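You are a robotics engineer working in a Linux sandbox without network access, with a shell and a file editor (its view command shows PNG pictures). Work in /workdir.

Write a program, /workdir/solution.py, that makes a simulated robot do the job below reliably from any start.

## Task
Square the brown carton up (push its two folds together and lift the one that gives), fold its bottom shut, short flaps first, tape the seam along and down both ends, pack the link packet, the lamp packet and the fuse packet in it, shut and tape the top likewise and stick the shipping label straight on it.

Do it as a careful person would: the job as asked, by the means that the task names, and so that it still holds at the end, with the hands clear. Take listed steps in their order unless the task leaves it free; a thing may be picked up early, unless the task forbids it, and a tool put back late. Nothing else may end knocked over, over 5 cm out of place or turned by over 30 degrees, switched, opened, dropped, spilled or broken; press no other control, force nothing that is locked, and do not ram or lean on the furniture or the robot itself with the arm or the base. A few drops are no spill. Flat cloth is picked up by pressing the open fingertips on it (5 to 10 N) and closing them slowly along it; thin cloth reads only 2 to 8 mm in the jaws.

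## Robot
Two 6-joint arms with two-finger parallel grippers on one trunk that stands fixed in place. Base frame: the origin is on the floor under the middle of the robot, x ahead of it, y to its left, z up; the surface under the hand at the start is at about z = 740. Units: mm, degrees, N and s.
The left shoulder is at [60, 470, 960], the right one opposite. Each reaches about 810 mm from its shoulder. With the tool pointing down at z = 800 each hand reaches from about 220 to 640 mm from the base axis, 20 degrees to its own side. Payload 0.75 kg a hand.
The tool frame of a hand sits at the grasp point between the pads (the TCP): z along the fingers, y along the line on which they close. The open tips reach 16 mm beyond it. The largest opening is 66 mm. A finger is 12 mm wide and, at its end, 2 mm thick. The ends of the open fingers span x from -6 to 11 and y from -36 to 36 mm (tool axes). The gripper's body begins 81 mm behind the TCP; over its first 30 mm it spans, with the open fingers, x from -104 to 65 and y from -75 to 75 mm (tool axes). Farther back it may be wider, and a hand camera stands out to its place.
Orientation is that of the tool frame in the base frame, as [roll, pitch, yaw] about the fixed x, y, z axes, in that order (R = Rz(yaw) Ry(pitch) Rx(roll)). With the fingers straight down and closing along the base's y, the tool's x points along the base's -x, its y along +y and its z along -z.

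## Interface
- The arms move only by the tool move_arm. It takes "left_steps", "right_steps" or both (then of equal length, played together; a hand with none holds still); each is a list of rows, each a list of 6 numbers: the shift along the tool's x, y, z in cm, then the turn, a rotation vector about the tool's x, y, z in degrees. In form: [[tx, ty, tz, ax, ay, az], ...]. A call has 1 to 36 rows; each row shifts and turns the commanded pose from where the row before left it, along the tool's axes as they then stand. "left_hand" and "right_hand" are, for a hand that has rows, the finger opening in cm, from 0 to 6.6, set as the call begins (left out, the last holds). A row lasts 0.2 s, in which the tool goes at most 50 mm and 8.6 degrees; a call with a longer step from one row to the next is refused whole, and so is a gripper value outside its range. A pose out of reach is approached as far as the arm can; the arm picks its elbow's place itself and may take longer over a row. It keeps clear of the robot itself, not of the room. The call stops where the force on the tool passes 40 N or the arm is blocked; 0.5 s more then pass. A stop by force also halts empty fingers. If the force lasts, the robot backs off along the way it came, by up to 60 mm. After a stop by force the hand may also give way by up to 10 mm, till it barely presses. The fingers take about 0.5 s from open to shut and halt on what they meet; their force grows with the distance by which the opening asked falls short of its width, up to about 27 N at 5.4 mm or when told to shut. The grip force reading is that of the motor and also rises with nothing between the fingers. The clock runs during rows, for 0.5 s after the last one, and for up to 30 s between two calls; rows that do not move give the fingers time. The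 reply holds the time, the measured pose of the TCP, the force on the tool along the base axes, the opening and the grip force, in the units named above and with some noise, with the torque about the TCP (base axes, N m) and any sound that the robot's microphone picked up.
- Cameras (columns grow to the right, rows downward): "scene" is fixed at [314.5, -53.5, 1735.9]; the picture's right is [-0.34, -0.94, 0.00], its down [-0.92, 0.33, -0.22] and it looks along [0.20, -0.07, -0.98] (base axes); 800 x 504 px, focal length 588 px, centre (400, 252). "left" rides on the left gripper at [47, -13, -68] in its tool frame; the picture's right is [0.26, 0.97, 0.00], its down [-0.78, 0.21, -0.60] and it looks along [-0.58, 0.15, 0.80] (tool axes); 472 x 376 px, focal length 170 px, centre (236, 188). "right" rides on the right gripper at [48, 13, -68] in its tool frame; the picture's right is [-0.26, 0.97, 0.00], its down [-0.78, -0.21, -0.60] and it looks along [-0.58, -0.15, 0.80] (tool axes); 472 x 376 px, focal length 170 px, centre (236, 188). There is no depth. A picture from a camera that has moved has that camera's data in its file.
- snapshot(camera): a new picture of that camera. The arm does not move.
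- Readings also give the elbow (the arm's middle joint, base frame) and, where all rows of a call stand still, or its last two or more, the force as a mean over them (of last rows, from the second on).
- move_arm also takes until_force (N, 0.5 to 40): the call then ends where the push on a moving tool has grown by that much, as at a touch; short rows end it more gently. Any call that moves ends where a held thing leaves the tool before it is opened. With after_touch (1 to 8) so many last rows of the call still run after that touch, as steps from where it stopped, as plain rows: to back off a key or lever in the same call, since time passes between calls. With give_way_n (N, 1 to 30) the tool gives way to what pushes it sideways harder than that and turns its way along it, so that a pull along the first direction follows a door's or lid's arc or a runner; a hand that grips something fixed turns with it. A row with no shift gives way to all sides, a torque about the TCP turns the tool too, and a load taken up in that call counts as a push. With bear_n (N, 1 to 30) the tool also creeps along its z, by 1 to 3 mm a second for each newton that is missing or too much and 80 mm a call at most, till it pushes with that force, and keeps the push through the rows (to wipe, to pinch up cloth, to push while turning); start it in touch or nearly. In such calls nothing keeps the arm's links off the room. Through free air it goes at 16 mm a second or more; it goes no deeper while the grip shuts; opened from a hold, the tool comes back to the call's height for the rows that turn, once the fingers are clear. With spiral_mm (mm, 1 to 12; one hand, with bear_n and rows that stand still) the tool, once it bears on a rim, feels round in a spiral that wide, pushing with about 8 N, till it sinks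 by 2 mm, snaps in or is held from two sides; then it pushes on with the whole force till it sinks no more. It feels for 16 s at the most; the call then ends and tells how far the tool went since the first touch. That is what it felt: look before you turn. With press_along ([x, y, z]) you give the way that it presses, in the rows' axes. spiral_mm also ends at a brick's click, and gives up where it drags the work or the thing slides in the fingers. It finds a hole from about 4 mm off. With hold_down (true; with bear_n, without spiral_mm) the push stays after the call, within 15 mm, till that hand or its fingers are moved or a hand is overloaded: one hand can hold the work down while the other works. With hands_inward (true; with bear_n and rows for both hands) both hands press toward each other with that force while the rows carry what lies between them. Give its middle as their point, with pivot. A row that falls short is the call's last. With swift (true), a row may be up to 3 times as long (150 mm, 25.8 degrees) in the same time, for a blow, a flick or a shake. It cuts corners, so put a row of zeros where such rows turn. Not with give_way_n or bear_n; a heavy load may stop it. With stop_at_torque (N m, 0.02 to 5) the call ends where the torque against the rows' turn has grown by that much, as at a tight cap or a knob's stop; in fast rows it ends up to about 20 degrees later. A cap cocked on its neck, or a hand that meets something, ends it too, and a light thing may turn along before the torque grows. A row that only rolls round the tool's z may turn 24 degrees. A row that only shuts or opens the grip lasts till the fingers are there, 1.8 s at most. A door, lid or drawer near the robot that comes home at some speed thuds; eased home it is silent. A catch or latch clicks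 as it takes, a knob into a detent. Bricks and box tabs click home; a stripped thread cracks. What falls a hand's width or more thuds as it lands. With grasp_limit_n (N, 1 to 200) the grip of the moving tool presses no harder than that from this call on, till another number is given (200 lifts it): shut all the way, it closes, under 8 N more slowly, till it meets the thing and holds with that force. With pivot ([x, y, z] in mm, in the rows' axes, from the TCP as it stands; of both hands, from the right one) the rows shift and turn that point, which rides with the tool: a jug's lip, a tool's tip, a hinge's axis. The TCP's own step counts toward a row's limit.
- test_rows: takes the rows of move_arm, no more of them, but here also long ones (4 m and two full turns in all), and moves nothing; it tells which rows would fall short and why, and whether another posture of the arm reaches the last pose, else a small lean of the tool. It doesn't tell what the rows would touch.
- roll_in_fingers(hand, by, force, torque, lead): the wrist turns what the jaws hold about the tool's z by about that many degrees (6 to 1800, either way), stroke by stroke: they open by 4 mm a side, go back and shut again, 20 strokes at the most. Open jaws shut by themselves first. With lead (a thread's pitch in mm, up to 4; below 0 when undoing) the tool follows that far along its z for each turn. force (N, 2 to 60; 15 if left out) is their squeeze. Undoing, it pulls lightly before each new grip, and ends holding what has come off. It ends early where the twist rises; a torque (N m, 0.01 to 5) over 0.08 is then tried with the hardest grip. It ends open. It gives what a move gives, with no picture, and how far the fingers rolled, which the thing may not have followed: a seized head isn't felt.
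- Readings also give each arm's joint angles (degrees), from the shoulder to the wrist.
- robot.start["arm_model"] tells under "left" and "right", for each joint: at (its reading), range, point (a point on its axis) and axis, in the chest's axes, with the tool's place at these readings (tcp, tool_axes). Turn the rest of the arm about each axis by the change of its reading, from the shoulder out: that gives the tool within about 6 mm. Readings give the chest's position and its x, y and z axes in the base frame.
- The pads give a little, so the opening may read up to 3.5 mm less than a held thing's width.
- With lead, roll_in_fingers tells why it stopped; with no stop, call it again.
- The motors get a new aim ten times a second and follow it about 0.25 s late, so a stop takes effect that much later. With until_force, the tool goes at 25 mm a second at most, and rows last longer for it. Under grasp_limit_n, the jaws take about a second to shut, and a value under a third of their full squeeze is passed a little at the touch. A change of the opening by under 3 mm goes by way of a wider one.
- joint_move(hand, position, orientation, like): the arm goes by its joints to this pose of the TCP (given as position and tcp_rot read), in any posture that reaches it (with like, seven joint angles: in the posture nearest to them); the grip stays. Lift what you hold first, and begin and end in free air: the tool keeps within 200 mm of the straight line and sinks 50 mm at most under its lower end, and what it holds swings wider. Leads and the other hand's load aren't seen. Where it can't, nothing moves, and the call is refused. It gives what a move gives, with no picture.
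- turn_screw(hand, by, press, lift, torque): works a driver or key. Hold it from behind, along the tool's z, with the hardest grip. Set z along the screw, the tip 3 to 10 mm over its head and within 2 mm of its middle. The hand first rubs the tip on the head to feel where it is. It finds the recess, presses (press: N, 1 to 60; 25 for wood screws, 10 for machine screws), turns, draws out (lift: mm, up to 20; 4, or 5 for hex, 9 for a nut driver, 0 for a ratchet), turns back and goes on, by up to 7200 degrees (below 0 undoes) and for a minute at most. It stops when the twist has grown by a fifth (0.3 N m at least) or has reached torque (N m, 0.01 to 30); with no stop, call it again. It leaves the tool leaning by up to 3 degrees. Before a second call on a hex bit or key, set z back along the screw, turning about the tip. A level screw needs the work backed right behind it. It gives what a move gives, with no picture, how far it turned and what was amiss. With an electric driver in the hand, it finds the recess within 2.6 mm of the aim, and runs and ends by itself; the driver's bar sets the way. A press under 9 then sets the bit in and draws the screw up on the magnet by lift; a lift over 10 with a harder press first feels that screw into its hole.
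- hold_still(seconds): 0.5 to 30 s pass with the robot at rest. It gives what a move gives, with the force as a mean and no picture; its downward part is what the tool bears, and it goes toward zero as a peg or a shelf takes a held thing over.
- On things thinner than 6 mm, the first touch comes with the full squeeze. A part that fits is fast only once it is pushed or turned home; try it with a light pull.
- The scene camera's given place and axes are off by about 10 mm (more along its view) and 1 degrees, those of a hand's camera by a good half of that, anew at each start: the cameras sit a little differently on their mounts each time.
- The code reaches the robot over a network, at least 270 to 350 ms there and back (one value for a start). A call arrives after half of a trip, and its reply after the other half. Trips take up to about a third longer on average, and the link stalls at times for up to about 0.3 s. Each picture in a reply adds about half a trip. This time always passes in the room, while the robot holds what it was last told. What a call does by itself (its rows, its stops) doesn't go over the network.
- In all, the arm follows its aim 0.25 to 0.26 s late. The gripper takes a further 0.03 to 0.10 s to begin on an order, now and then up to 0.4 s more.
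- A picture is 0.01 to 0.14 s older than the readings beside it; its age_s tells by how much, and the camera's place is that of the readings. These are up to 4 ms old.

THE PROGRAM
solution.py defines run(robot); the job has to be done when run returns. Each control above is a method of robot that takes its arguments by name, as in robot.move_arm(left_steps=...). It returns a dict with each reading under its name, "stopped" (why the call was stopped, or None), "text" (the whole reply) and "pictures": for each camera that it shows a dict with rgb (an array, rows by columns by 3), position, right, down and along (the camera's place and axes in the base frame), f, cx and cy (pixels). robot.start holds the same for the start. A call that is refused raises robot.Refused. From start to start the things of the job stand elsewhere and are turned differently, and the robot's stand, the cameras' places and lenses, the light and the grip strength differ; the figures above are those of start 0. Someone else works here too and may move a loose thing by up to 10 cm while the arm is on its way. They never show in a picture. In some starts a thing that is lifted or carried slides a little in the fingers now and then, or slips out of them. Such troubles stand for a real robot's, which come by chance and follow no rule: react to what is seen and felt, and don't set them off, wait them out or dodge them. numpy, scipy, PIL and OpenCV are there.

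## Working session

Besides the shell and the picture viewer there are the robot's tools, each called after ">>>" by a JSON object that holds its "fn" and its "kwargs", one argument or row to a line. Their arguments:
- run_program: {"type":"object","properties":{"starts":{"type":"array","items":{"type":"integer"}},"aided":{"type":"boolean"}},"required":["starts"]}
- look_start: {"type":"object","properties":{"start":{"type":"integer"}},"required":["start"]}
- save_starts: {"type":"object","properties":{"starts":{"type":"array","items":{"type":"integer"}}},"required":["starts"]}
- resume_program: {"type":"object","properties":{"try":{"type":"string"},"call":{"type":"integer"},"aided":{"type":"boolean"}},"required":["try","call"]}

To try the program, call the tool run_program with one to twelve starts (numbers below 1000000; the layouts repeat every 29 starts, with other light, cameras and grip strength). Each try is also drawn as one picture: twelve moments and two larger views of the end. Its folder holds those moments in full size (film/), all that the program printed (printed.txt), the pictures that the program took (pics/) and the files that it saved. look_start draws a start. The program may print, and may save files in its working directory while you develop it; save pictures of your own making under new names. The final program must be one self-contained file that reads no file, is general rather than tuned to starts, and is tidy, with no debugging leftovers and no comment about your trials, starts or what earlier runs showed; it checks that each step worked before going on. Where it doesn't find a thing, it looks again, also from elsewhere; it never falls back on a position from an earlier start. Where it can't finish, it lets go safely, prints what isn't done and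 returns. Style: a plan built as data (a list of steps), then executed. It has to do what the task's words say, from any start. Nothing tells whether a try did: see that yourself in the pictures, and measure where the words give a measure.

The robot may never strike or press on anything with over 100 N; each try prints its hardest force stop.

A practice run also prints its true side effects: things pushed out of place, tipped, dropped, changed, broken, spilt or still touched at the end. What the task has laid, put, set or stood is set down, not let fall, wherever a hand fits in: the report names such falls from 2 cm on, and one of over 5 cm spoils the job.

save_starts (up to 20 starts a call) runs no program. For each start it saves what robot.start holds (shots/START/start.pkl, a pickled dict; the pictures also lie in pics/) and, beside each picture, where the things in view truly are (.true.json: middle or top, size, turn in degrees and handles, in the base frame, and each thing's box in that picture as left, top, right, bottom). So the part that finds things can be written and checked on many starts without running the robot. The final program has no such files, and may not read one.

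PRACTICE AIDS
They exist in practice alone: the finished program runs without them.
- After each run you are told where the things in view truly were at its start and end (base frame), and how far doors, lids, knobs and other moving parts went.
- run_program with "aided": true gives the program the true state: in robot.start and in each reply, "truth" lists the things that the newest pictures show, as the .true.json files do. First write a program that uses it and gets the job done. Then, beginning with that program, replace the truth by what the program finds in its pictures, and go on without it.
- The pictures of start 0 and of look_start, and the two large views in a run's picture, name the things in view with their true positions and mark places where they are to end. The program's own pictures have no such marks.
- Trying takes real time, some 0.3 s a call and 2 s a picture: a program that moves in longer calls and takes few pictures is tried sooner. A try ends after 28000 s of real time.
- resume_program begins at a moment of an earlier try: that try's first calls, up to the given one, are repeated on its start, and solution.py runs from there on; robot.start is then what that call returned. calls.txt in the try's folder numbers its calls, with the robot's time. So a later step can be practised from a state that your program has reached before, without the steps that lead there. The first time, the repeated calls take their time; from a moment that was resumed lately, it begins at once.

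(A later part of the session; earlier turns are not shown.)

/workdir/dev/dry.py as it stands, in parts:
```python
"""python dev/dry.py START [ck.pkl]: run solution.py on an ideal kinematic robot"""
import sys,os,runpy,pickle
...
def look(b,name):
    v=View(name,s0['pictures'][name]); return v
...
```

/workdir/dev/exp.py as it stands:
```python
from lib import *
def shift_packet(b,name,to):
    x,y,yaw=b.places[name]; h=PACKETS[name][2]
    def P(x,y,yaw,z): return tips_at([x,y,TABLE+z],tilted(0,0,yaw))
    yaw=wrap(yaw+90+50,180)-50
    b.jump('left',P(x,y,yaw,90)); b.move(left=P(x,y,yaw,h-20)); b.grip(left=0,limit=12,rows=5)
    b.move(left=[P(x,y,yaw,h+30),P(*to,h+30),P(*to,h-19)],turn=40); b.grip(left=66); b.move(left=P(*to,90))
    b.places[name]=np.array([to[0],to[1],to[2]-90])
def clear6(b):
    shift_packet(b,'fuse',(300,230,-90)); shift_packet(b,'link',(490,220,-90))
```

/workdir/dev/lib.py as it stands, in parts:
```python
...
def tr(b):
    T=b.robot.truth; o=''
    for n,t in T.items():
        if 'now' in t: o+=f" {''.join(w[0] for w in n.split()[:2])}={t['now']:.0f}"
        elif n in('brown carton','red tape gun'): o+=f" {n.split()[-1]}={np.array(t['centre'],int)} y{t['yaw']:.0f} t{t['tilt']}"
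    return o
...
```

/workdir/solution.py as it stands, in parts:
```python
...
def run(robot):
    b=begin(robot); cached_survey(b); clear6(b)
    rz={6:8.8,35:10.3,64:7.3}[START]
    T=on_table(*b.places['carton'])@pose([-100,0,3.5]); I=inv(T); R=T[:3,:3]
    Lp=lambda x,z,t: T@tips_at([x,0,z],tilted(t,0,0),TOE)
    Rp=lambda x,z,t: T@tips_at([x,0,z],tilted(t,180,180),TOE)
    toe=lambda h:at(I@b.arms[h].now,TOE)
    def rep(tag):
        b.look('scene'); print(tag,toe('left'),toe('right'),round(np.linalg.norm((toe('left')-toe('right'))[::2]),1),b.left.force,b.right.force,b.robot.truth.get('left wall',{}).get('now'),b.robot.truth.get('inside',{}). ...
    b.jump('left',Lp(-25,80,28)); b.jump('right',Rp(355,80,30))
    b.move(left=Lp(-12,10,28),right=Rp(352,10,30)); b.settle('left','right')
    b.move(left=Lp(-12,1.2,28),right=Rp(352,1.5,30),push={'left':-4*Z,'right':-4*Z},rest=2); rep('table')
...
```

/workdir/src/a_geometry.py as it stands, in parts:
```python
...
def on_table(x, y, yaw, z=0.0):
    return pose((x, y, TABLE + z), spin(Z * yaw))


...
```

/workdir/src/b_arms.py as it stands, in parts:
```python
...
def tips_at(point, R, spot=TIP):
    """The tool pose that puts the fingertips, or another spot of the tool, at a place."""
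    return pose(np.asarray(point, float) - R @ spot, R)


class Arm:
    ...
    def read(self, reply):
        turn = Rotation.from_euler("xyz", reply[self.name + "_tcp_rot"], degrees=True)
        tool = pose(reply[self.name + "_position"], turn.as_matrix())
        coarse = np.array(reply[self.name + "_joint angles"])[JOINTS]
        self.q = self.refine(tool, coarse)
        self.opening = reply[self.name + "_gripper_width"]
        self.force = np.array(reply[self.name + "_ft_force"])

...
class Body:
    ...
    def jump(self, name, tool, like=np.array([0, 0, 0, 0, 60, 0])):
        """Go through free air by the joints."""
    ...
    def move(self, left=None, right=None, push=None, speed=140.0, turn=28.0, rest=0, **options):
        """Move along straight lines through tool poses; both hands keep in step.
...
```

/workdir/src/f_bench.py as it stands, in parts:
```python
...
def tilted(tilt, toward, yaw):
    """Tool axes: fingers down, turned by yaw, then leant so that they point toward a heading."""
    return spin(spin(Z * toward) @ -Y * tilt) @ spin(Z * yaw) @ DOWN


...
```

```bash
cd /workdir; python - <<'E'
s=open('solution.py').read()
s=s.replace("    T=on_table(*b.places['carton'])@pose","""    T=on_table(*b.places['carton']); P=lambda x,z:T@tips_at([x,0,z],tilted(0,180,180))
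    b.jump('right',P(255,80)); b.move(right=[P(255,4),P(190,4),P(200,4),P(200,100)],speed=60); b.jump('right',PARK['right']); b.jump('left',PARK['left'])
    b.places['carton'],sh=fit([b.look('scene')],flat_parts,b.places['carton']+[0,55,0],(15,15,5),'card'); print(b.places['carton'],sh,tr(b)[:40])
    T=on_table(*b.places['carton'])@pose""")
s=s.replace("{6:8.8,35:10.3,64:7.3}","{6:8.5,35:7.5,64:6.5}")
open('solution.py','w').write(s)
E
python dev/dry.py 6 2>&1 | tail -3
```

```text
dry ok 35 calls 75 s
```

>>> {"fn": "run_program", "kwargs": {
  "starts": [6,35],
  "aided": true
}}

```text
start 6: the program ran to its end; ended at 72 s after 47 calls; force stops 0; side effects: ks carton right is still touched; ks carton back is still touched; ks carton left is still touched; picture: runs/015_start6/film.png
truly, at the start (base frame, mm): brown carton middle [420.0, -140.0, 742.0], turned -90.0 degrees; link packet middle [428.0, 64.0, 757.0], turned -68.0 degrees; brown carton inside top [378.0, -140.0, 813.0], turned -90.0 degrees; lamp packet middle [398.0, 224.0, 759.0], turned -66.0 degrees; fuse packet middle [302.0, 61.0, 755.0], turned -161.0 degrees; shipping label middle [573.0, 90.0, 815.0], turned -90.0 degrees; brown carton left bottom flap middle [340.0, -110.0, 748.0], turned to 0.0 degrees (shut 90.0, open 0.0); brown carton front bottom flap middle [336.0, -140.0, 742.0], turned to 0.0 degrees (shut 90.0, open 0.0); brown carton left wall middle [420.0, -110.0, 748.0], turned to 2.0 degrees (shut 90.0, open 0.0); brown carton back bottom flap middle [336.0, -280.0, 751.0], turned to 0.0 degrees (shut 90.0, open 0.0); brown carton back wall middle [420.0, -280.0, 751.0], turned to 178.0 degrees (shut 90.0, open 0.0); brown carton left top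 flap middle [500.0, -110.0, 748.0], turned to 0.0 degrees (shut 90.0, open 0.0); brown carton front top flap middle [504.0, -140.0, 742.0], turned to 0.0 degrees (shut 90.0, open 0.0); brown carton back top flap middle [504.0, -280.0, 751.0], turned to 0.0 degrees (shut 90.0, open 0.0); label feeder middle [606.0, 90.0, 777.0], turned -90.0 degrees
truly, at the end (base frame, mm): brown carton middle [425.0, -83.0, 759.0], turned -91.0 degrees; link packet middle [489.0, 224.0, 757.0], turned -179.0 degrees; brown carton inside top [383.0, -70.0, 830.0], turned -91.0 degrees; lamp packet middle [395.0, 224.0, 759.0], turned -66.0 degrees; fuse packet middle [299.0, 232.0, 755.0], turned -180.0 degrees; shipping label middle [573.0, 90.0, 815.0], turned -90.0 degrees; brown carton left wall middle [426.0, -52.0, 760.0], turned to 2.1 degrees (shut 90.0, open 0.0); brown carton right wall middle [423.0, -250.0, 791.0], turned to 2.1 degrees (shut 90.0, open 0.0); brown carton back wall middle [424.0, -219.0, 792.0], turned to 177.9 degrees (shut 90.0, open 0.0); brown carton left bottom flap middle [346.0, -51.0, 760.0], turned to 0.0 degrees (shut 90.0, open 0.0); brown carton left top flap middle [506.0, -53.0, 760.0], turned to 0.0 degrees (shut 90.0, open 0.0); brown carton back bottom flap middle [340.0, -218.0, 792.0], turned to 0.0 degrees (shut 90.0, open 0.0); brown carton front bottom flap middle [342.0, -82.0, 759.0], turned to 0.0 degrees (shut 90.0, open 0.0); brown carton front top flap middle [509.0, -83.0, 759.0], turned to 0.0 degrees (shut 90.0, open 0.0); brown carton back top flap middle [508.0, -220.0, 792.0], turned to 0.0 degrees (shut 90.0, open 0.0); red tape gun middle [464.0, -506.0, 769.0], turned 10.0 degrees
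truly, parts that move: brown carton left bottom flap turns from 90 (shut) to 0 (open) degrees: 0 at the start, 0 to 0 on the way, 0 at the end; brown carton front bottom flap turns from 90 (shut) to 0 (open) degrees: 0 at the start, 0 to 0 on the way, 0 at the end; brown carton left wall turns from 90 (shut) to 0 (open) degrees: 2 at the start, 2 to 2.1 on the way, 2.1 at the end; brown carton back bottom flap turns from 90 (shut) to 0 (open) degrees: 0 at the start, 0 to 0 on the way, 0 at the end; brown carton back wall turns from 90 (shut) to 0 (open) degrees: 178 at the start, 177.9 to 178 on the way, 177.9 at the end; brown carton left top flap turns from 90 (shut) to 0 (open) degrees: 0 at the start, 0 to 0 on the way, 0 at the end; brown carton front top flap turns from 90 (shut) to 0 (open) degrees: 0 at the start, 0 to 0 on the way, 0 at the end; brown carton back top flap turns from 90 (shut) to 0 (open) degrees: 0 at the start, 0 to 0 on the way, 0 at the end

start 35: the program ran to its end; ended at 104 s after 71 calls; force stops 0; side effects: none; picture: runs/015_start35/film.png
truly, at the start (base frame, mm): link packet middle [428.0, 64.0, 757.0], turned -68.0 degrees; brown carton inside top [378.0, -140.0, 813.0], turned -90.0 degrees; lamp packet middle [398.0, 224.0, 759.0], turned -66.0 degrees; fuse packet middle [302.0, 61.0, 755.0], turned -161.0 degrees; shipping label middle [573.0, 90.0, 815.0], turned -90.0 degrees; brown carton left bottom flap middle [340.0, -110.0, 748.0], turned to 0.0 degrees (shut 90.0, open 0.0); brown carton front bottom flap middle [336.0, -140.0, 742.0], turned to 0.0 degrees (shut 90.0, open 0.0); brown carton left wall middle [420.0, -110.0, 748.0], turned to 2.0 degrees (shut 90.0, open 0.0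); brown carton back bottom flap middle [336.0, -280.0, 751.0], turned to 0.0 degrees (shut 90.0, open 0.0); brown carton back wall middle [420.0, -280.0, 751.0], turned to 178.0 degrees (shut 90.0, open 0.0); brown carton left top flap middle [500.0, -110.0, 748.0], turned to 0.0 degrees (shut 90.0, open 0.0); brown carton front top flap middle [504.0, -140.0, 742.0], turned to 0.0 degrees (shut 90.0, open 0.0); brown carton back top flap middle [504.0, -280.0, 751.0], turned to 0.0 degrees (shut 90.0, open 0.0); label feeder middle [606.0, 90.0, 777.0], turned -90.0 degrees
truly, at the end (base frame, mm): brown carton middle [416.0, -90.0, 742.0], turned -88.0 degrees; link packet middle [492.0, 222.0, 757.0], turned -180.0 degrees; lamp packet middle [397.0, 224.0, 759.0], turned -66.0 degrees; fuse packet middle [302.0, 231.0, 755.0], turned -180.0 degrees; shipping label middle [573.0, 90.0, 815.0], turned -90.0 degrees; brown carton left wall middle [414.0, -5.0, 812.0], turned to 76.2 degrees (shut 90.0, open 0.0); brown carton left top flap middle [494.0, -3.0, 812.0], turned to 1.3 degrees (shut 90.0, open 0.0); brown carton left bottom flap middle [334.0, -7.0, 812.0], turned to 0.0 degrees (shut 90.0, open 0.0); brown carton right wall middle [420.0, -208.0, 811.0], turned to 76.2 degrees (shut 90.0, open 0.0); brown carton right bottom flap middle [340.0, -211.0, 811.0], turned to -0.0 degrees (shut 90.0, open 0.0); brown carton right top flap middle [500.0, -206.0, 811.0], turned to -0.0 degrees (shut 90.0, open 0.0); brown carton back wall middle [417.0, -123.0, 881.0], turned to 103.8 degrees (shut 90.0, open 0.0); brown carton back bottom flap middle [333.0, -126.0, 881.0], turned to 0.0 degrees (shut 90.0, open 0.0); brown carton back top flap middle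 [501.0, -120.0, 881.0], turned to -0.1 degrees (shut 90.0, open 0.0); label feeder middle [606.0, 90.0, 777.0], turned -90.0 degrees; brown carton front top flap middle [500.0, -87.0, 742.0], turned to 0.1 degrees (shut 90.0, open 0.0)
truly, parts that move: brown carton left bottom flap turns from 90 (shut) to 0 (open) degrees: 0 at the start, 0 to 0 on the way, 0 at the end; brown carton front bottom flap turns from 90 (shut) to 0 (open) degrees: 0 at the start, 0 to 0.1 on the way, 0.1 at the end; brown carton left wall turns from 90 (shut) to 0 (open) degrees: 2 at the start, 2 to 123.8 on the way, 76.2 at the end; brown carton back bottom flap turns from 90 (shut) to 0 (open) degrees: 0 at the start, 0 to 0 on the way, 0 at the end; brown carton back wall turns from 90 (shut) to 0 (open) degrees: 178 at the start, 56.2 to 178 on the way, 103.8 at the end; brown carton left top flap turns from 90 (shut) to 0 (open) degrees: 0 at the start, 0 to 4 on the way, 1.3 at the end; brown carton front top flap turns from 90 (shut) to 0 (open) degrees: 0 at the start, 0 to 0.1 on the way, 0.1 at the end; brown carton back top flap turns from 90 (shut) to 0 (open) degrees: 0 at the start, -0.1 to 0 on the way, -0.1 at the end
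```

```bash
cd /workdir; for s in 6 35; do sed 's/\[[0-9.]*, [-0-9.]*, / /' runs/015_start$s/log.txt | cut -c1-170; done
```

```text
[421.6 -85.4 -91.1] 0.9914529914529915  carton=[424 -84 742] y-91 t0 gun=[ 464 
table [-13.    0.1   2.3] [352.5  -0.9   2.9] 365.6 [-2.8  3.9  5. ] [-5.9 -0.9 11.3] 2.0  813.0]
level [-12.7   0.2   2.6] [347.2  -1.    5.5] 359.9 [-2.8  2.8  1.1] [0.7 0.8 2. ] 2.0  813.0]
touch [-5.3  5.9  2.3] [340.9  -1.3   5.3] 346.2 [-5.6  7.3  5. ] [-2.  -0.9  1.3] 2.0  813.0]
6N [-4.2  3.7  2.3] [340.5  -1.2   5. ] 344.7 [-1.5  8.4  2. ] [-0.4 -5.7  0.2] 2.0  813.0]
lift [-0.7  2.   3.7] [337.   -0.1  62.9] 342.9 [7.2 2.  3.1] [ 0.6 -7.4 -3.7] 2.1  829.0]
CK s1 call 37 t 62.2
10 [-0.7  1.8  3.9] [336.7   0.1  63.7] 342.7 [0.9 8.1 2.8] [  2.1 -10.6  -0.1] 2.1  829.0]
13 [-0.7  1.8  3.9] [336.5  -0.2  63.8] 342.5 [ 2.6 12.3  3.5] [ -1.3 -13.5   0.6] 2.1  829.0]
16 [-0.9  1.8  3.9] [336.3   0.1  63.9] 342.4 [-0.5 15.8  4.1] [  3.1 -15.1   0.7] 2.1  829.0]
19 [-0.6  1.7  4.1] [336.2  -1.2  63.7] 342.1 [ 1.5 18.5  4.4] [ -2.  -20.2   2.3] 2.1  829.0]
22 [-0.6  1.6  4.1] [336.   -1.2  63.9] 341.9 [ 5.9 16.8  4.5] [  0.4 -21.5   4.2] 2.1  830.0]
[414.6 -82.6 -89.1] 0.992831541218638  gun=[ 464 -506  769] y10 t0 bb=0 bw=178
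table [-12.1   0.6   1.9] [352.9  -0.8   2.7] 365.0 [-6.6  6.   6.3] [-4.8 -2.6 10.5] 2.0  813.0]
level [-11.7   1.4   2. ] [347.8   0.5   5.3] 359.5 [0.5 0.1 1.5] [-0.8  1.  -4.6] 2.0  813.0]
touch [-4.9  5.3  1.9] [341.3   1.7   5.7] 346.3 [-4.7  6.7  5.3] [ 0.5 -0.9 -3.9] 2.0  814.0]
6N [-2.9  5.   2. ] [342.2   2.5   5.6] 345.1 [0.8 6.5 4.5] [ 3.6 -7.  -1.6] 2.0  814.0]
lift [0.1 1.5 3.8] [338.1   0.6  64.1] 343.3 [3.1 4.  1.1] [ 2.2 -6.4 -3.6] 2.1  830.0]
CK s1 call 35 t 62.7
10 [0.  1.3 3.8] [337.1   0.9  65.5] 342.7 [-1.1 11.3  4.8] [ -1.  -10.9   0.7] 2.1  830.0]
13 [0.1 1.3 3.9] [336.9   0.9  65.7] 342.4 [ 1.1 13.1  3.9] [ -2.2 -15.1   1.5] 2.1  830.0]
16 [0.1 1.3 3.9] [336.7   0.9  65.9] 342.2 [-1.9 18.8  6. ] [ -1.4 -17.3   3.4] 2.1  830.0]
19 [0.  1.  4.1] [336.5   0.3  66.2] 342.2 [-2.9 20.9  4.6] [ -4.9 -20.4   3.1] 2.1  830.0]
22 [ 1.6 -0.1  4.7] [328.1  -1.6  67. ] 332.4 [-6.  25.   7.2] [ -1.1 -19.2   8. ] 28.4  813.0]
40 [ 2.9 -0.7  6.8] [308.5   2.2  95.1] 318.1 [7.4 0.4 0.6] [  0.2 -10.1   2. ] 42.4  813.0]
55 [ 1.  -0.1  7.1] [278.6   1.6 120.1] 299.7 [-1.4  6.   7.7] [ 1.8 -6.   1.7] 58.5  813.0]
75 [1.  0.4 6.5] [232.8  -1.2 139.6] 267.3 [0.7 2.9 3.6] [-5.2 -5.2  0.3] 80.2  813.0]
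95 [-0.9  0.3  4.6] [186.2  -3.4 143. ] 232.7 [-1.1  3.1  5.7] [-6.2 -3.8  0.9] 99.0  814.0]
108 [-0.9 -0.1  4.6] [154.3  -2.1 136.5] 203.6 [2.7 0.3 1.2] [-4.5 -5.   1.5] 112.8  816.0]
CK s2 call 57 t 88.0
118 [-0.6 -0.8  4.8] [132.   -0.8 127.7] 180.8 [2.  0.4 0.7] [-6.  -7.3  0.9] 123.1  818.0]
settled [-0.4 -1.4  4.8] [133.4  -0.5 124.1] 179.3 [1.6 0.1 1. ] [-0.4 -1.2  3.4] 123.7  816.0]
back [-0.9 -0.3  5. ] [224.4   1.3 141.4] 263.4 [ 0.9 -0.5 -0.3] [5.8 2.3 3.3] 85.4  813.0]
free [-60.2   1.3  98.3] [301.7   1.8 180.4] 371.1 [ 1.6 -0.6 -4. ] [6.3 1.4 1.7] 76.2  813.0]
CK s3 call 71 t 103.6
```

```bash
cd /workdir; ls; ls src dev runs tmp; cat solution.py
```

```text
ck
dev
pics
runs
shots
solution.py
src
start0
tmp
dev:
__pycache__
base.py
dry.py
exp.py
lib.py

runs:
002_start8
003_start8
004_start0
004_start6
004_start8
005_start6
006_start6
006_start8
007_start35
007_start6
007_start8
008_start6
008_start8
009_start6
010_start6
011_start6
012_start35
012_start6
012_start64
013_start35
013_start6
013_start64
014_start35
014_start6
014_start64
015_start35
015_start6

src:
a_geometry.py
b_arms.py
c_vision.py
d_things.py
e_calibrate.py
f_bench.py

tmp:
__pycache__
a.png
b.png
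cal.py
col.py
dry
fing.py
g2.py
greedy.py
gun.py
k.py
lay.py
mont.py
o.py
servo.py
stiff.py
study.pkl
study.py
study2.py
study3.py
z.py
import sys; sys.path.insert(0,'/workdir/dev')
from exp import *
def run(robot):
    b=begin(robot); cached_survey(b); clear6(b)
    rz={6:8.5,35:7.5,64:6.5}[START]
    T=on_table(*b.places['carton']); P=lambda x,z:T@tips_at([x,0,z],tilted(0,180,180))
    b.jump('right',P(255,80)); b.move(right=[P(255,4),P(190,4),P(200,4),P(200,100)],speed=60); b.jump('right',PARK['right']); b.jump('left',PARK['left'])
    b.places['carton'],sh=fit([b.look('scene')],flat_parts,b.places['carton']+[0,55,0],(15,15,5),'card'); print(b.places['carton'],sh,tr(b)[:40])
    T=on_table(*b.places['carton'])@pose([-100,0,3.5]); I=inv(T); R=T[:3,:3]
    Lp=lambda x,z,t: T@tips_at([x,0,z],tilted(t,0,0),TOE)
    Rp=lambda x,z,t: T@tips_at([x,0,z],tilted(t,180,180),TOE)
    toe=lambda h:at(I@b.arms[h].now,TOE)
    def rep(tag):
        b.look('scene'); print(tag,toe('left'),toe('right'),round(np.linalg.norm((toe('left')-toe('right'))[::2]),1),b.left.force,b.right.force,b.robot.truth.get('left wall',{}).get('now'),b.robot.truth.get('inside',{}).get('top'))
    b.jump('left',Lp(-25,80,28)); b.jump('right',Rp(355,80,30))
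    b.move(left=Lp(-12,10,28),right=Rp(352,10,30)); b.settle('left','right')
    b.move(left=Lp(-12,1.2,28),right=Rp(352,1.5,30),push={'left':-4*Z,'right':-4*Z},rest=2); rep('table')
    dz=toe('right')[2]-1.5
    b.move(right=Rp(348,rz-3.5+dz,30),push={'left':-2*Z,'right':0*Z},speed=30,rest=1); b.settle('right',within=.6,tries=4); rep('level')
    b.move(left=Lp(0,1.2,28),right=Rp(340,rz-3.5+dz,30),speed=20,rest=1); rep('touch')
    def squeeze(f,a): d=R@spin(-Y*a)@X; return {'left':f*R@X*np.cos(np.radians(a))-3*Z,'right':-f*d}
    b.move(push=squeeze(6,1),rest=1); rep('6N')
    A=[T@pose(R=spin(-Y*a))@I for a in (5,10)]
    b.move(left=[a@b.left.aimed for a in A],right=[a@b.right.aimed for a in A],push=squeeze(6,11),speed=50,rest=1); rep('lift'); check(b,'s1')
    L0=np.linalg.norm((toe('left')-toe('right'))[::2])
    for f in (10,13,16,19,22):
        b.move(push=squeeze(f,11),rest=2); rep(f)
        if np.linalg.norm((toe('left')-toe('right'))[::2])<L0-4 or DRY: break
    else: return
    def arc(t): return Rp(200+140*np.cos(np.radians(t)),140*np.sin(np.radians(t))+dz,22)
    for t,f in ((40,10),(55,7),(75,5),(95,4),(108,4)):
        lt=np.interp(t,[25,95],[38,56])
        b.move(left=Lp(-2,10*np.sin(np.radians(lt))-3.5,lt),right=arc(t),push=squeeze(f,t*.4),speed=50,rest=1); rep(t)
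    shot(b); check(b,'s2')
    b.move(right=arc(118),speed=50,rest=1); rep(118); b.settle('right'); rep('settled'); shot(b); shot(b,'left'); shot(b,'right')
    b.move(right=[arc(t) for t in (105,92,80)],push={'left':0*Z,'right':0*Z},speed=50,rest=1); rep('back')
    b.move(left=[Lp(-20,12,56),Lp(-60,100,40)],right=Rp(300,180,22)); rep('free'); shot(b); check(b,'s3')
```

```bash
cd /workdir; cat src/a_geometry.py src/b_arms.py
```

```text
import itertools

import cv2
import numpy as np
from scipy.optimize import least_squares
from scipy.spatial import ConvexHull
from scipy.spatial.transform import Rotation

HANDS = ("left", "right")
TABLE = 740.0
X, Y, Z = np.eye(3)


# ---------------------------------------------------------------- geometry

def unit(v):
    v = np.asarray(v, float)
    return v / np.maximum(np.linalg.norm(v, axis=-1, keepdims=True), 1e-12)


def spin(degrees):
    """Rotation matrix of a rotation vector given in degrees."""
    return cv2.Rodrigues(np.radians(np.asarray(degrees, float)))[0]


def spin_of(R):
    return Rotation.from_matrix(R[:3, :3]).as_rotvec(degrees=True)


def pose(p=(0, 0, 0), R=np.eye(3)):
    T = np.eye(4)
    T[:3, :3], T[:3, 3] = R, p
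    return T


def inv(T):
    return pose(-T[:3, :3].T @ T[:3, 3], T[:3, :3].T)


def at(T, points):
    return np.asarray(points, float) @ T[:3, :3].T + T[:3, 3]


def about(point, degrees):
    """The turn by a rotation vector about an axis through a point."""
    R = spin(degrees)
    return pose(np.asarray(point, float) - R @ point, R)


def on_table(x, y, yaw, z=0.0):
    return pose((x, y, TABLE + z), spin(Z * yaw))


def heading(v):
    return float(np.degrees(np.arctan2(v[1], v[0])))


def wrap(angle, period=360.0):
    return (angle + period / 2) % period - period / 2


def aim(z, x=None, y=None):
    """Axes with the given z, and with x or y as near to the hint as may be."""
    z = unit(z)
    if x is None:
        x = np.cross(y, z)
    x = unit(x - z * np.dot(x, z))
    return np.column_stack([x, np.cross(z, x), z])


def blend(A, B, s):
    turn = spin_of(A[:3, :3].T @ B[:3, :3])
    return pose(A[:3, 3] + s * (B[:3, 3] - A[:3, 3]), A[:3, :3] @ spin(s * turn))


def gap(A, B):
    """Distance and angle between two poses."""
    return np.linalg.norm(A[:3, 3] - B[:3, 3]), np.linalg.norm(spin_of(A[:3, :3].T @ B[:3, :3]))


class Solid:
    """A convex body: its corners, face planes and edges."""

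    def __init__(self, points):
        hull = ConvexHull(np.asarray(points, float))
        self.points = hull.points[hull.vertices]
        self.planes, face = np.unique(hull.equations.round(5) + 0.0, axis=0, return_inverse=True)
        face = face.ravel()
        edges, sides = [], []
        for i, (corners, neighbours) in enumerate(zip(hull.simplices, hull.neighbors)):
            for k, j in enumerate(neighbours):
                if i < j and face[i] != face[j]:
                    edges.append(hull.points[np.delete(corners, k)])
                    sides.append((face[i], face[j]))
        self.edges, self.sides = np.array(edges), np.array(sides)

    def depth(self, points):
        """About how far points lie outside the body; below zero inside."""
        return (points @ self.planes[:, :3].T + self.planes[:, 3]).max(-1)

    def hit(self, eye, rays):
        """How far along each ray the body is met; infinite where it is missed."""
        slope = rays @ self.planes[:, :3].T
        slope[abs(slope) < 1e-9] = 1e-9
        t = -(self.planes[:, :3] @ eye + self.planes[:, 3]) / slope
        enter = np.where(slope < 0, t, 0).max(-1)
        leave = np.where(slope > 0, t, np.inf).min(-1)
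        return np.where(enter < leave, enter, np.inf)

    def outline(self, eye):
        facing = self.planes[:, :3] @ eye + self.planes[:, 3] > 0
        return self.edges[facing[self.sides[:, 0]] != facing[self.sides[:, 1]]]


def block(xs, ys, zs):
    return Solid(list(itertools.product(xs, ys, zs)))


def disc(x, y, radius, zs, n=24):
    turns = np.arange(n) * 2 * np.pi / n
    return Solid([(x + radius * np.cos(a), y + radius * np.sin(a), z) for a in turns for z in zs])


def cast(parts, eye, rays):
    """Distance to the nearest of the (solid, pose) parts along each ray, and its index or -1."""
    reach = np.array([s.hit(at(inv(T), eye), rays @ T[:3, :3]) for s, T in parts])
    nearest = reach.min(0)
    return nearest, np.where(np.isfinite(nearest), reach.argmin(0), -1)


# ---------------------------------------------------------------- arms

class Trouble(Exception):
    """A step did not work."""


JOINTS = [0, 1, 3, 4, 5, 6]
FRICTION = np.array([0.08, 0.7, 0.35, 0.15, 0.15, 0.15])      # degrees that a moving joint trails
LINK_LOADS = ((1, 0.8, (12, 0, 207)), (2, 0.79, (0, 0, 106)), (3, 0.42, (0, 0, 51)),
              (4, 0.42, (0, 0, 47)), (5, 0.6, (-8, 0, -110)))
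SAG = np.array([0, 0.13, 0.15, 0.7, 0.2, 3.0])                 # degrees for each N m of own weight
GIVE = np.array([0.78, 0.13, 0.15, 0.7, 0.4, 3.0])             # degrees for each N m from outside
SAG_AT_REST = np.array([0, -0.3, -0.25, 0, 0, 0])
DOWN = aim(-Z, x=-X)
HEEL, TOE = np.array([10.0, 0.0, 15.0]), np.array([0.0, 0.0, 15.0])   # the tips' two corners
TIP = np.array([5.0, 0.0, 16.0])                               # middle of the fingertips, tool axes


def finger(opening, side):
    """The wedge that a finger's end shows to the cameras."""
    corners = [(0.35, -0.9, 13.7), (9.9, -0.9, 13.7), (0.35, 0.6, 13.7), (9.9, 0.6, 13.7),
               (-11.4, 2.25, -20), (16.6, 2.25, -20), (-11.4, 10, -20), (16.6, 15.5, -20)]
    return Solid([(x, side * (opening / 2 + y), z) for x, y, z in corners])


def tips_at(point, R, spot=TIP):
    """The tool pose that puts the fingertips, or another spot of the tool, at a place."""
    return pose(np.asarray(point, float) - R @ spot, R)


class Arm:
    """One arm: its kinematics, what its readings are off by, and what it was last told."""

    def __init__(self, name, start):
        model = start["arm_model"][name]
        points = np.array(model["point"])
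        upper = points[3] - points[1]
        self.name = name
        self.sign = np.sign(model["axis"][0][2])
        self.shoulder = points[1] + np.round(start["chest position"])
        self.upper = np.linalg.norm(upper)
        self.fore = np.linalg.norm(points[5] - points[3])
        self.hand = np.linalg.norm(model["tcp"] - points[5])
        ahead = spin(Z * self.sign * model["at"][0]) @ X
        self.crook = np.degrees(np.arctan2(upper @ ahead, upper[2])) - model["at"][1]
        self.limits = np.array(model["range"])[JOINTS]
        self.axes = np.array([Z * self.sign, Y, Y, Z * self.sign, Y, Z * self.sign])
        self.links = np.array([self.shoulder, 0 * Z, spin(Y * self.crook) @ Z * self.upper,
                               Z * (self.fore - 100), Z * 100, Z * self.hand])
        self.base, self.offset = np.eye(4), np.zeros(6)
        self.lean, self.trim = np.zeros(6), np.zeros(6)
        self.push, self.spot, self.load = np.zeros(3), TIP, (0.0, TIP)
        self.read(start)
        self.goal, self.told = self.q.copy(), self.frames(self.q)[-1]
        picture = start["pictures"][name]
        self.given_mount = inv(self.told) @ camera_pose(picture)
        self.mount = self.given_mount

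    def read(self, reply):
        turn = Rotation.from_euler("xyz", reply[self.name + "_tcp_rot"], degrees=True)
        tool = pose(reply[self.name + "_position"], turn.as_matrix())
        coarse = np.array(reply[self.name + "_joint angles"])[JOINTS]
        self.q = self.refine(tool, coarse)
        self.opening = reply[self.name + "_gripper_width"]
        self.force = np.array(reply[self.name + "_ft_force"])

    def frames(self, q):
        T, frames = np.eye(4), []
        for link, axis, angle in zip(self.links, self.axes, q):
            T = T @ pose(link, spin(axis * angle))
            frames.append(T)
        return frames

    def jacobian(self, q):
        """Tool shift in mm and turn in degrees for one degree of each joint."""
        frames = self.frames(q)
        axes = np.array([F[:3, :3] @ a for F, a in zip(frames, self.axes)])
        levers = np.array([frames[-1][:3, 3] - F[:3, 3] for F in frames])
        return np.vstack([np.radians(np.cross(axes, levers)).T, axes.T])

    def refine(self, tool, q):
        """Joint readings near q that give this tool reading."""
        for _ in range(3):
            now, J = self.frames(q)[-1], self.jacobian(q)
            miss = np.r_[tool[:3, 3] - now[:3, 3], spin_of(tool[:3, :3] @ now[:3, :3].T)]
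            q = q + np.linalg.solve(J.T @ J + 0.3 * np.eye(6), J.T @ miss)
        return q

    def place(self, q):
        """Where the tool truly is at these joint readings."""
        return self.base @ self.frames(q + self.offset)[-1]

    @property
    def now(self):
        return self.place(self.q)

    @property
    def aimed(self):
        return self.place(self.goal)

    def postures(self, tool):
        """All joint readings, elbow up, that truly put the tool there."""
        T = inv(self.base) @ tool
        wrist = T[:3, 3] - self.hand * T[:3, 2] - self.shoulder
        bend = (wrist @ wrist - self.upper ** 2 - self.fore ** 2) / (2 * self.upper * self.fore)
        if abs(bend) > 1:
            return []
        bend = np.arccos(bend)
        lift = np.arctan2(np.hypot(*wrist[:2]), wrist[2]) - np.arctan2(
            self.fore * np.sin(bend), self.upper + self.fore * np.cos(bend))
        lift, bend, swing = np.degrees(lift), np.degrees(bend), heading(wrist)
        R = (spin(Z * swing) @ spin(Y * (lift + bend))).T @ T[:3, :3]
        found = []
        for way in (1, -1):
            roll, pitch = heading(way * R[:, 2]), way * np.degrees(np.arccos(np.clip(R[2, 2], -1, 1)))
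            twist = heading(((spin(Z * roll) @ spin(Y * pitch)).T @ R)[:, 0])
            q = np.array([swing * self.sign, lift - self.crook, bend + self.crook,
                          roll * self.sign, pitch, twist * self.sign]) - self.offset
            if (q > self.limits[:, 0] + 2).all() and (q < self.limits[:, 1] - 2).all() and q[2] > 20:
                found.append(q)
        return found

    def solve(self, tool, near):
        found = self.postures(tool)
        if not found:
            raise Trouble(f"the {self.name} hand cannot reach {tool[:3, 3].round()}")
        return min(found, key=lambda q: abs(q - near).sum())

    def sag(self, q):
        frames, torque = self.frames(q), np.zeros(6)
        for link, mass, centre in LINK_LOADS:
            point = at(frames[link], centre)
            for j, F in enumerate(frames[:link + 1]):
                lever, axis = point - F[:3, 3], F[:3, :3] @ self.axes[j]
                torque[j] += 0.00981 * mass * (lever[0] * axis[1] - lever[1] * axis[0])
        return SAG * torque + SAG_AT_REST

    def give(self, q, force, spot):
        """How much further the joints must be sent for a spot of the tool to bear a force."""
        J, lever = self.jacobian(q), self.frames(q)[-1][:3, :3] @ spot
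        return GIVE * (np.degrees(J[:3].T @ force) + J[3:].T @ np.cross(lever, force)) / 1000

    def order(self, q):
        """The pose to command so that the soft joints arrive at q and push as they should."""
        step = q - self.goal
        self.lean = np.clip(np.where(abs(step) < 1e-3, 0.7, 1.0) * self.lean + step / 0.25, -1, 1)
        self.goal = q
        bent = self.give(q, self.push, self.spot) + self.give(q, self.load[0] * Z, self.load[1])
        return self.frames(q - self.sag(q) + bent + FRICTION * self.lean + self.trim)[-1]

    def slacken(self):
        """After a stop, the command is where the arm stands."""
        self.goal, self.told = self.q.copy(), self.frames(self.q)[-1]
        self.lean, self.trim, self.push = np.zeros(6), np.zeros(6), np.zeros(3)


class Body:
    """Both arms, moved by true tool poses."""

    def __init__(self, robot):
        self.robot = robot
        self.arms = {name: Arm(name, robot.start) for name in HANDS}
        self.left, self.right = self.arms["left"], self.arms["right"]

    def take(self, reply):
        for arm in self.arms.values():
            arm.read(reply)
        return reply["stopped"]

    def wait(self, seconds=0.5):
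        self.take(self.robot.hold_still(seconds=seconds))

    def jump(self, name, tool, like=np.array([0, 0, 0, 0, 60, 0])):
        """Go through free air by the joints."""
        arm = self.arms[name]
        q = arm.solve(tool, like)
        arm.trim, arm.push = np.zeros(6), np.zeros(3)
        arm.told = arm.order(q)
        angles = Rotation.from_matrix(arm.told[:3, :3]).as_euler("xyz", degrees=True)
        stopped = self.take(self.robot.joint_move(
            hand=name, position=arm.told[:3, 3].tolist(), orientation=angles.tolist(),
            like=np.insert(q, 2, 0).tolist()))
        if stopped:
            raise Trouble(f"the {name} arm was stopped: {stopped}")

    def move(self, left=None, right=None, push=None, speed=140.0, turn=28.0, rest=0, **options):
        """Move along straight lines through tool poses; both hands keep in step.

        push gives, for a hand, the force that it is to bear with: one, or one for each pose.
        """
        ways = {}
        for name, way in zip(HANDS, (left, right)):
            arm = self.arms[name]
            if way is not None or name in (push or {}):
                poses = np.reshape(arm.aimed if way is None else way, (-1, 4, 4))
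                forces = np.broadcast_to((push or {}).get(name, arm.push), (len(poses), 3))
                ways[name] = [(arm.aimed, arm.push)] + list(zip(poses, forces))
        legs = max(map(len, ways.values()))
        ways = {name: way + way[-1:] * (legs - len(way)) for name, way in ways.items()}
        track = {name: [(self.arms[name].goal, None)] for name in ways}
        for i in range(1, legs):
            spans = [(*gap(way[i - 1][0], way[i][0]), np.linalg.norm(way[i][1] - way[i - 1][1]))
                     for way in ways.values()]
            rows = max(1, int(np.ceil(np.max(np.divide(spans, (speed, turn, 15))) / 0.2 - 1e-6)))
            for name, way in ways.items():
                (start, first), (end, last) = way[i - 1:i + 1]
                for share in np.arange(1, rows + 1) / rows:
                    q = self.arms[name].solve(blend(start, end, share), track[name][-1][0])
                    if abs(q - track[name][-1][0]).max() > 60:
                        raise Trouble(f"the {name} wrist would have to flip")
                    track[name].append((q, first + share * (last - first)))
        self.play({name: goals[1:] + goals[-1:] * rest for name, goals in track.items()}, **options)

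    def play(self, track, **options):
        """Send joint goals with their pushes, one for each row."""
        count = len(next(iter(track.values())))
        for part in np.array_split(np.arange(count), -(-count // 36)):
            rows = {}
            for name, goals in track.items():
                arm, steps = self.arms[name], []
                for i in part:
                    q, arm.push = goals[i]
                    told = arm.order(q)
                    step, arm.told = inv(arm.told) @ told, told
                    steps.append(np.r_[step[:3, 3] / 10, spin_of(step)])
                rows[name + "_steps"] = np.array(steps)
            longest = max((np.linalg.norm(r.reshape(-1, 2, 3), axis=2) / (4.95, 8.5)).max() for r in rows.values())
            extra = {"swift": True} if longest > 1 else {}
            stopped = self.take(self.robot.move_arm(**{k: r.tolist() for k, r in rows.items()}, **options, **extra))
            if stopped:
                for name in track:
                    self.arms[name].slacken()
                raise Trouble(f"a move was stopped: {stopped}")

    def stay(self, names, rows=1, **options):
        self.play({name: [(self.arms[name].goal, self.arms[name].push)] * rows for name in names}, **options)

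    def grip(self, rows=3, limit=None, **openings):
        """Set finger openings, in mm."""
        options = {name + "_hand": width / 10 for name, width in openings.items()}
        if limit:
            options["grasp_limit_n"] = limit
        self.stay(openings, rows, **options)

    def settle(self, *names, within=1.5, tries=2):
        """Trim the commands of hands in free air till they stand where they were sent."""
        for _ in range(tries):
            late = [self.arms[n] for n in names
                    if np.max(np.divide(gap(self.arms[n].now, self.arms[n].aimed), (1, 0.5))) > within]
            if not late:
                return
            for arm in late:
                miss = arm.goal - arm.q
                arm.trim = arm.trim + 0.8 * miss
                arm.lean = np.where(abs(miss) > 0.1, np.sign(miss), arm.lean) / 0.7
            self.stay([arm.name for arm in late])
```

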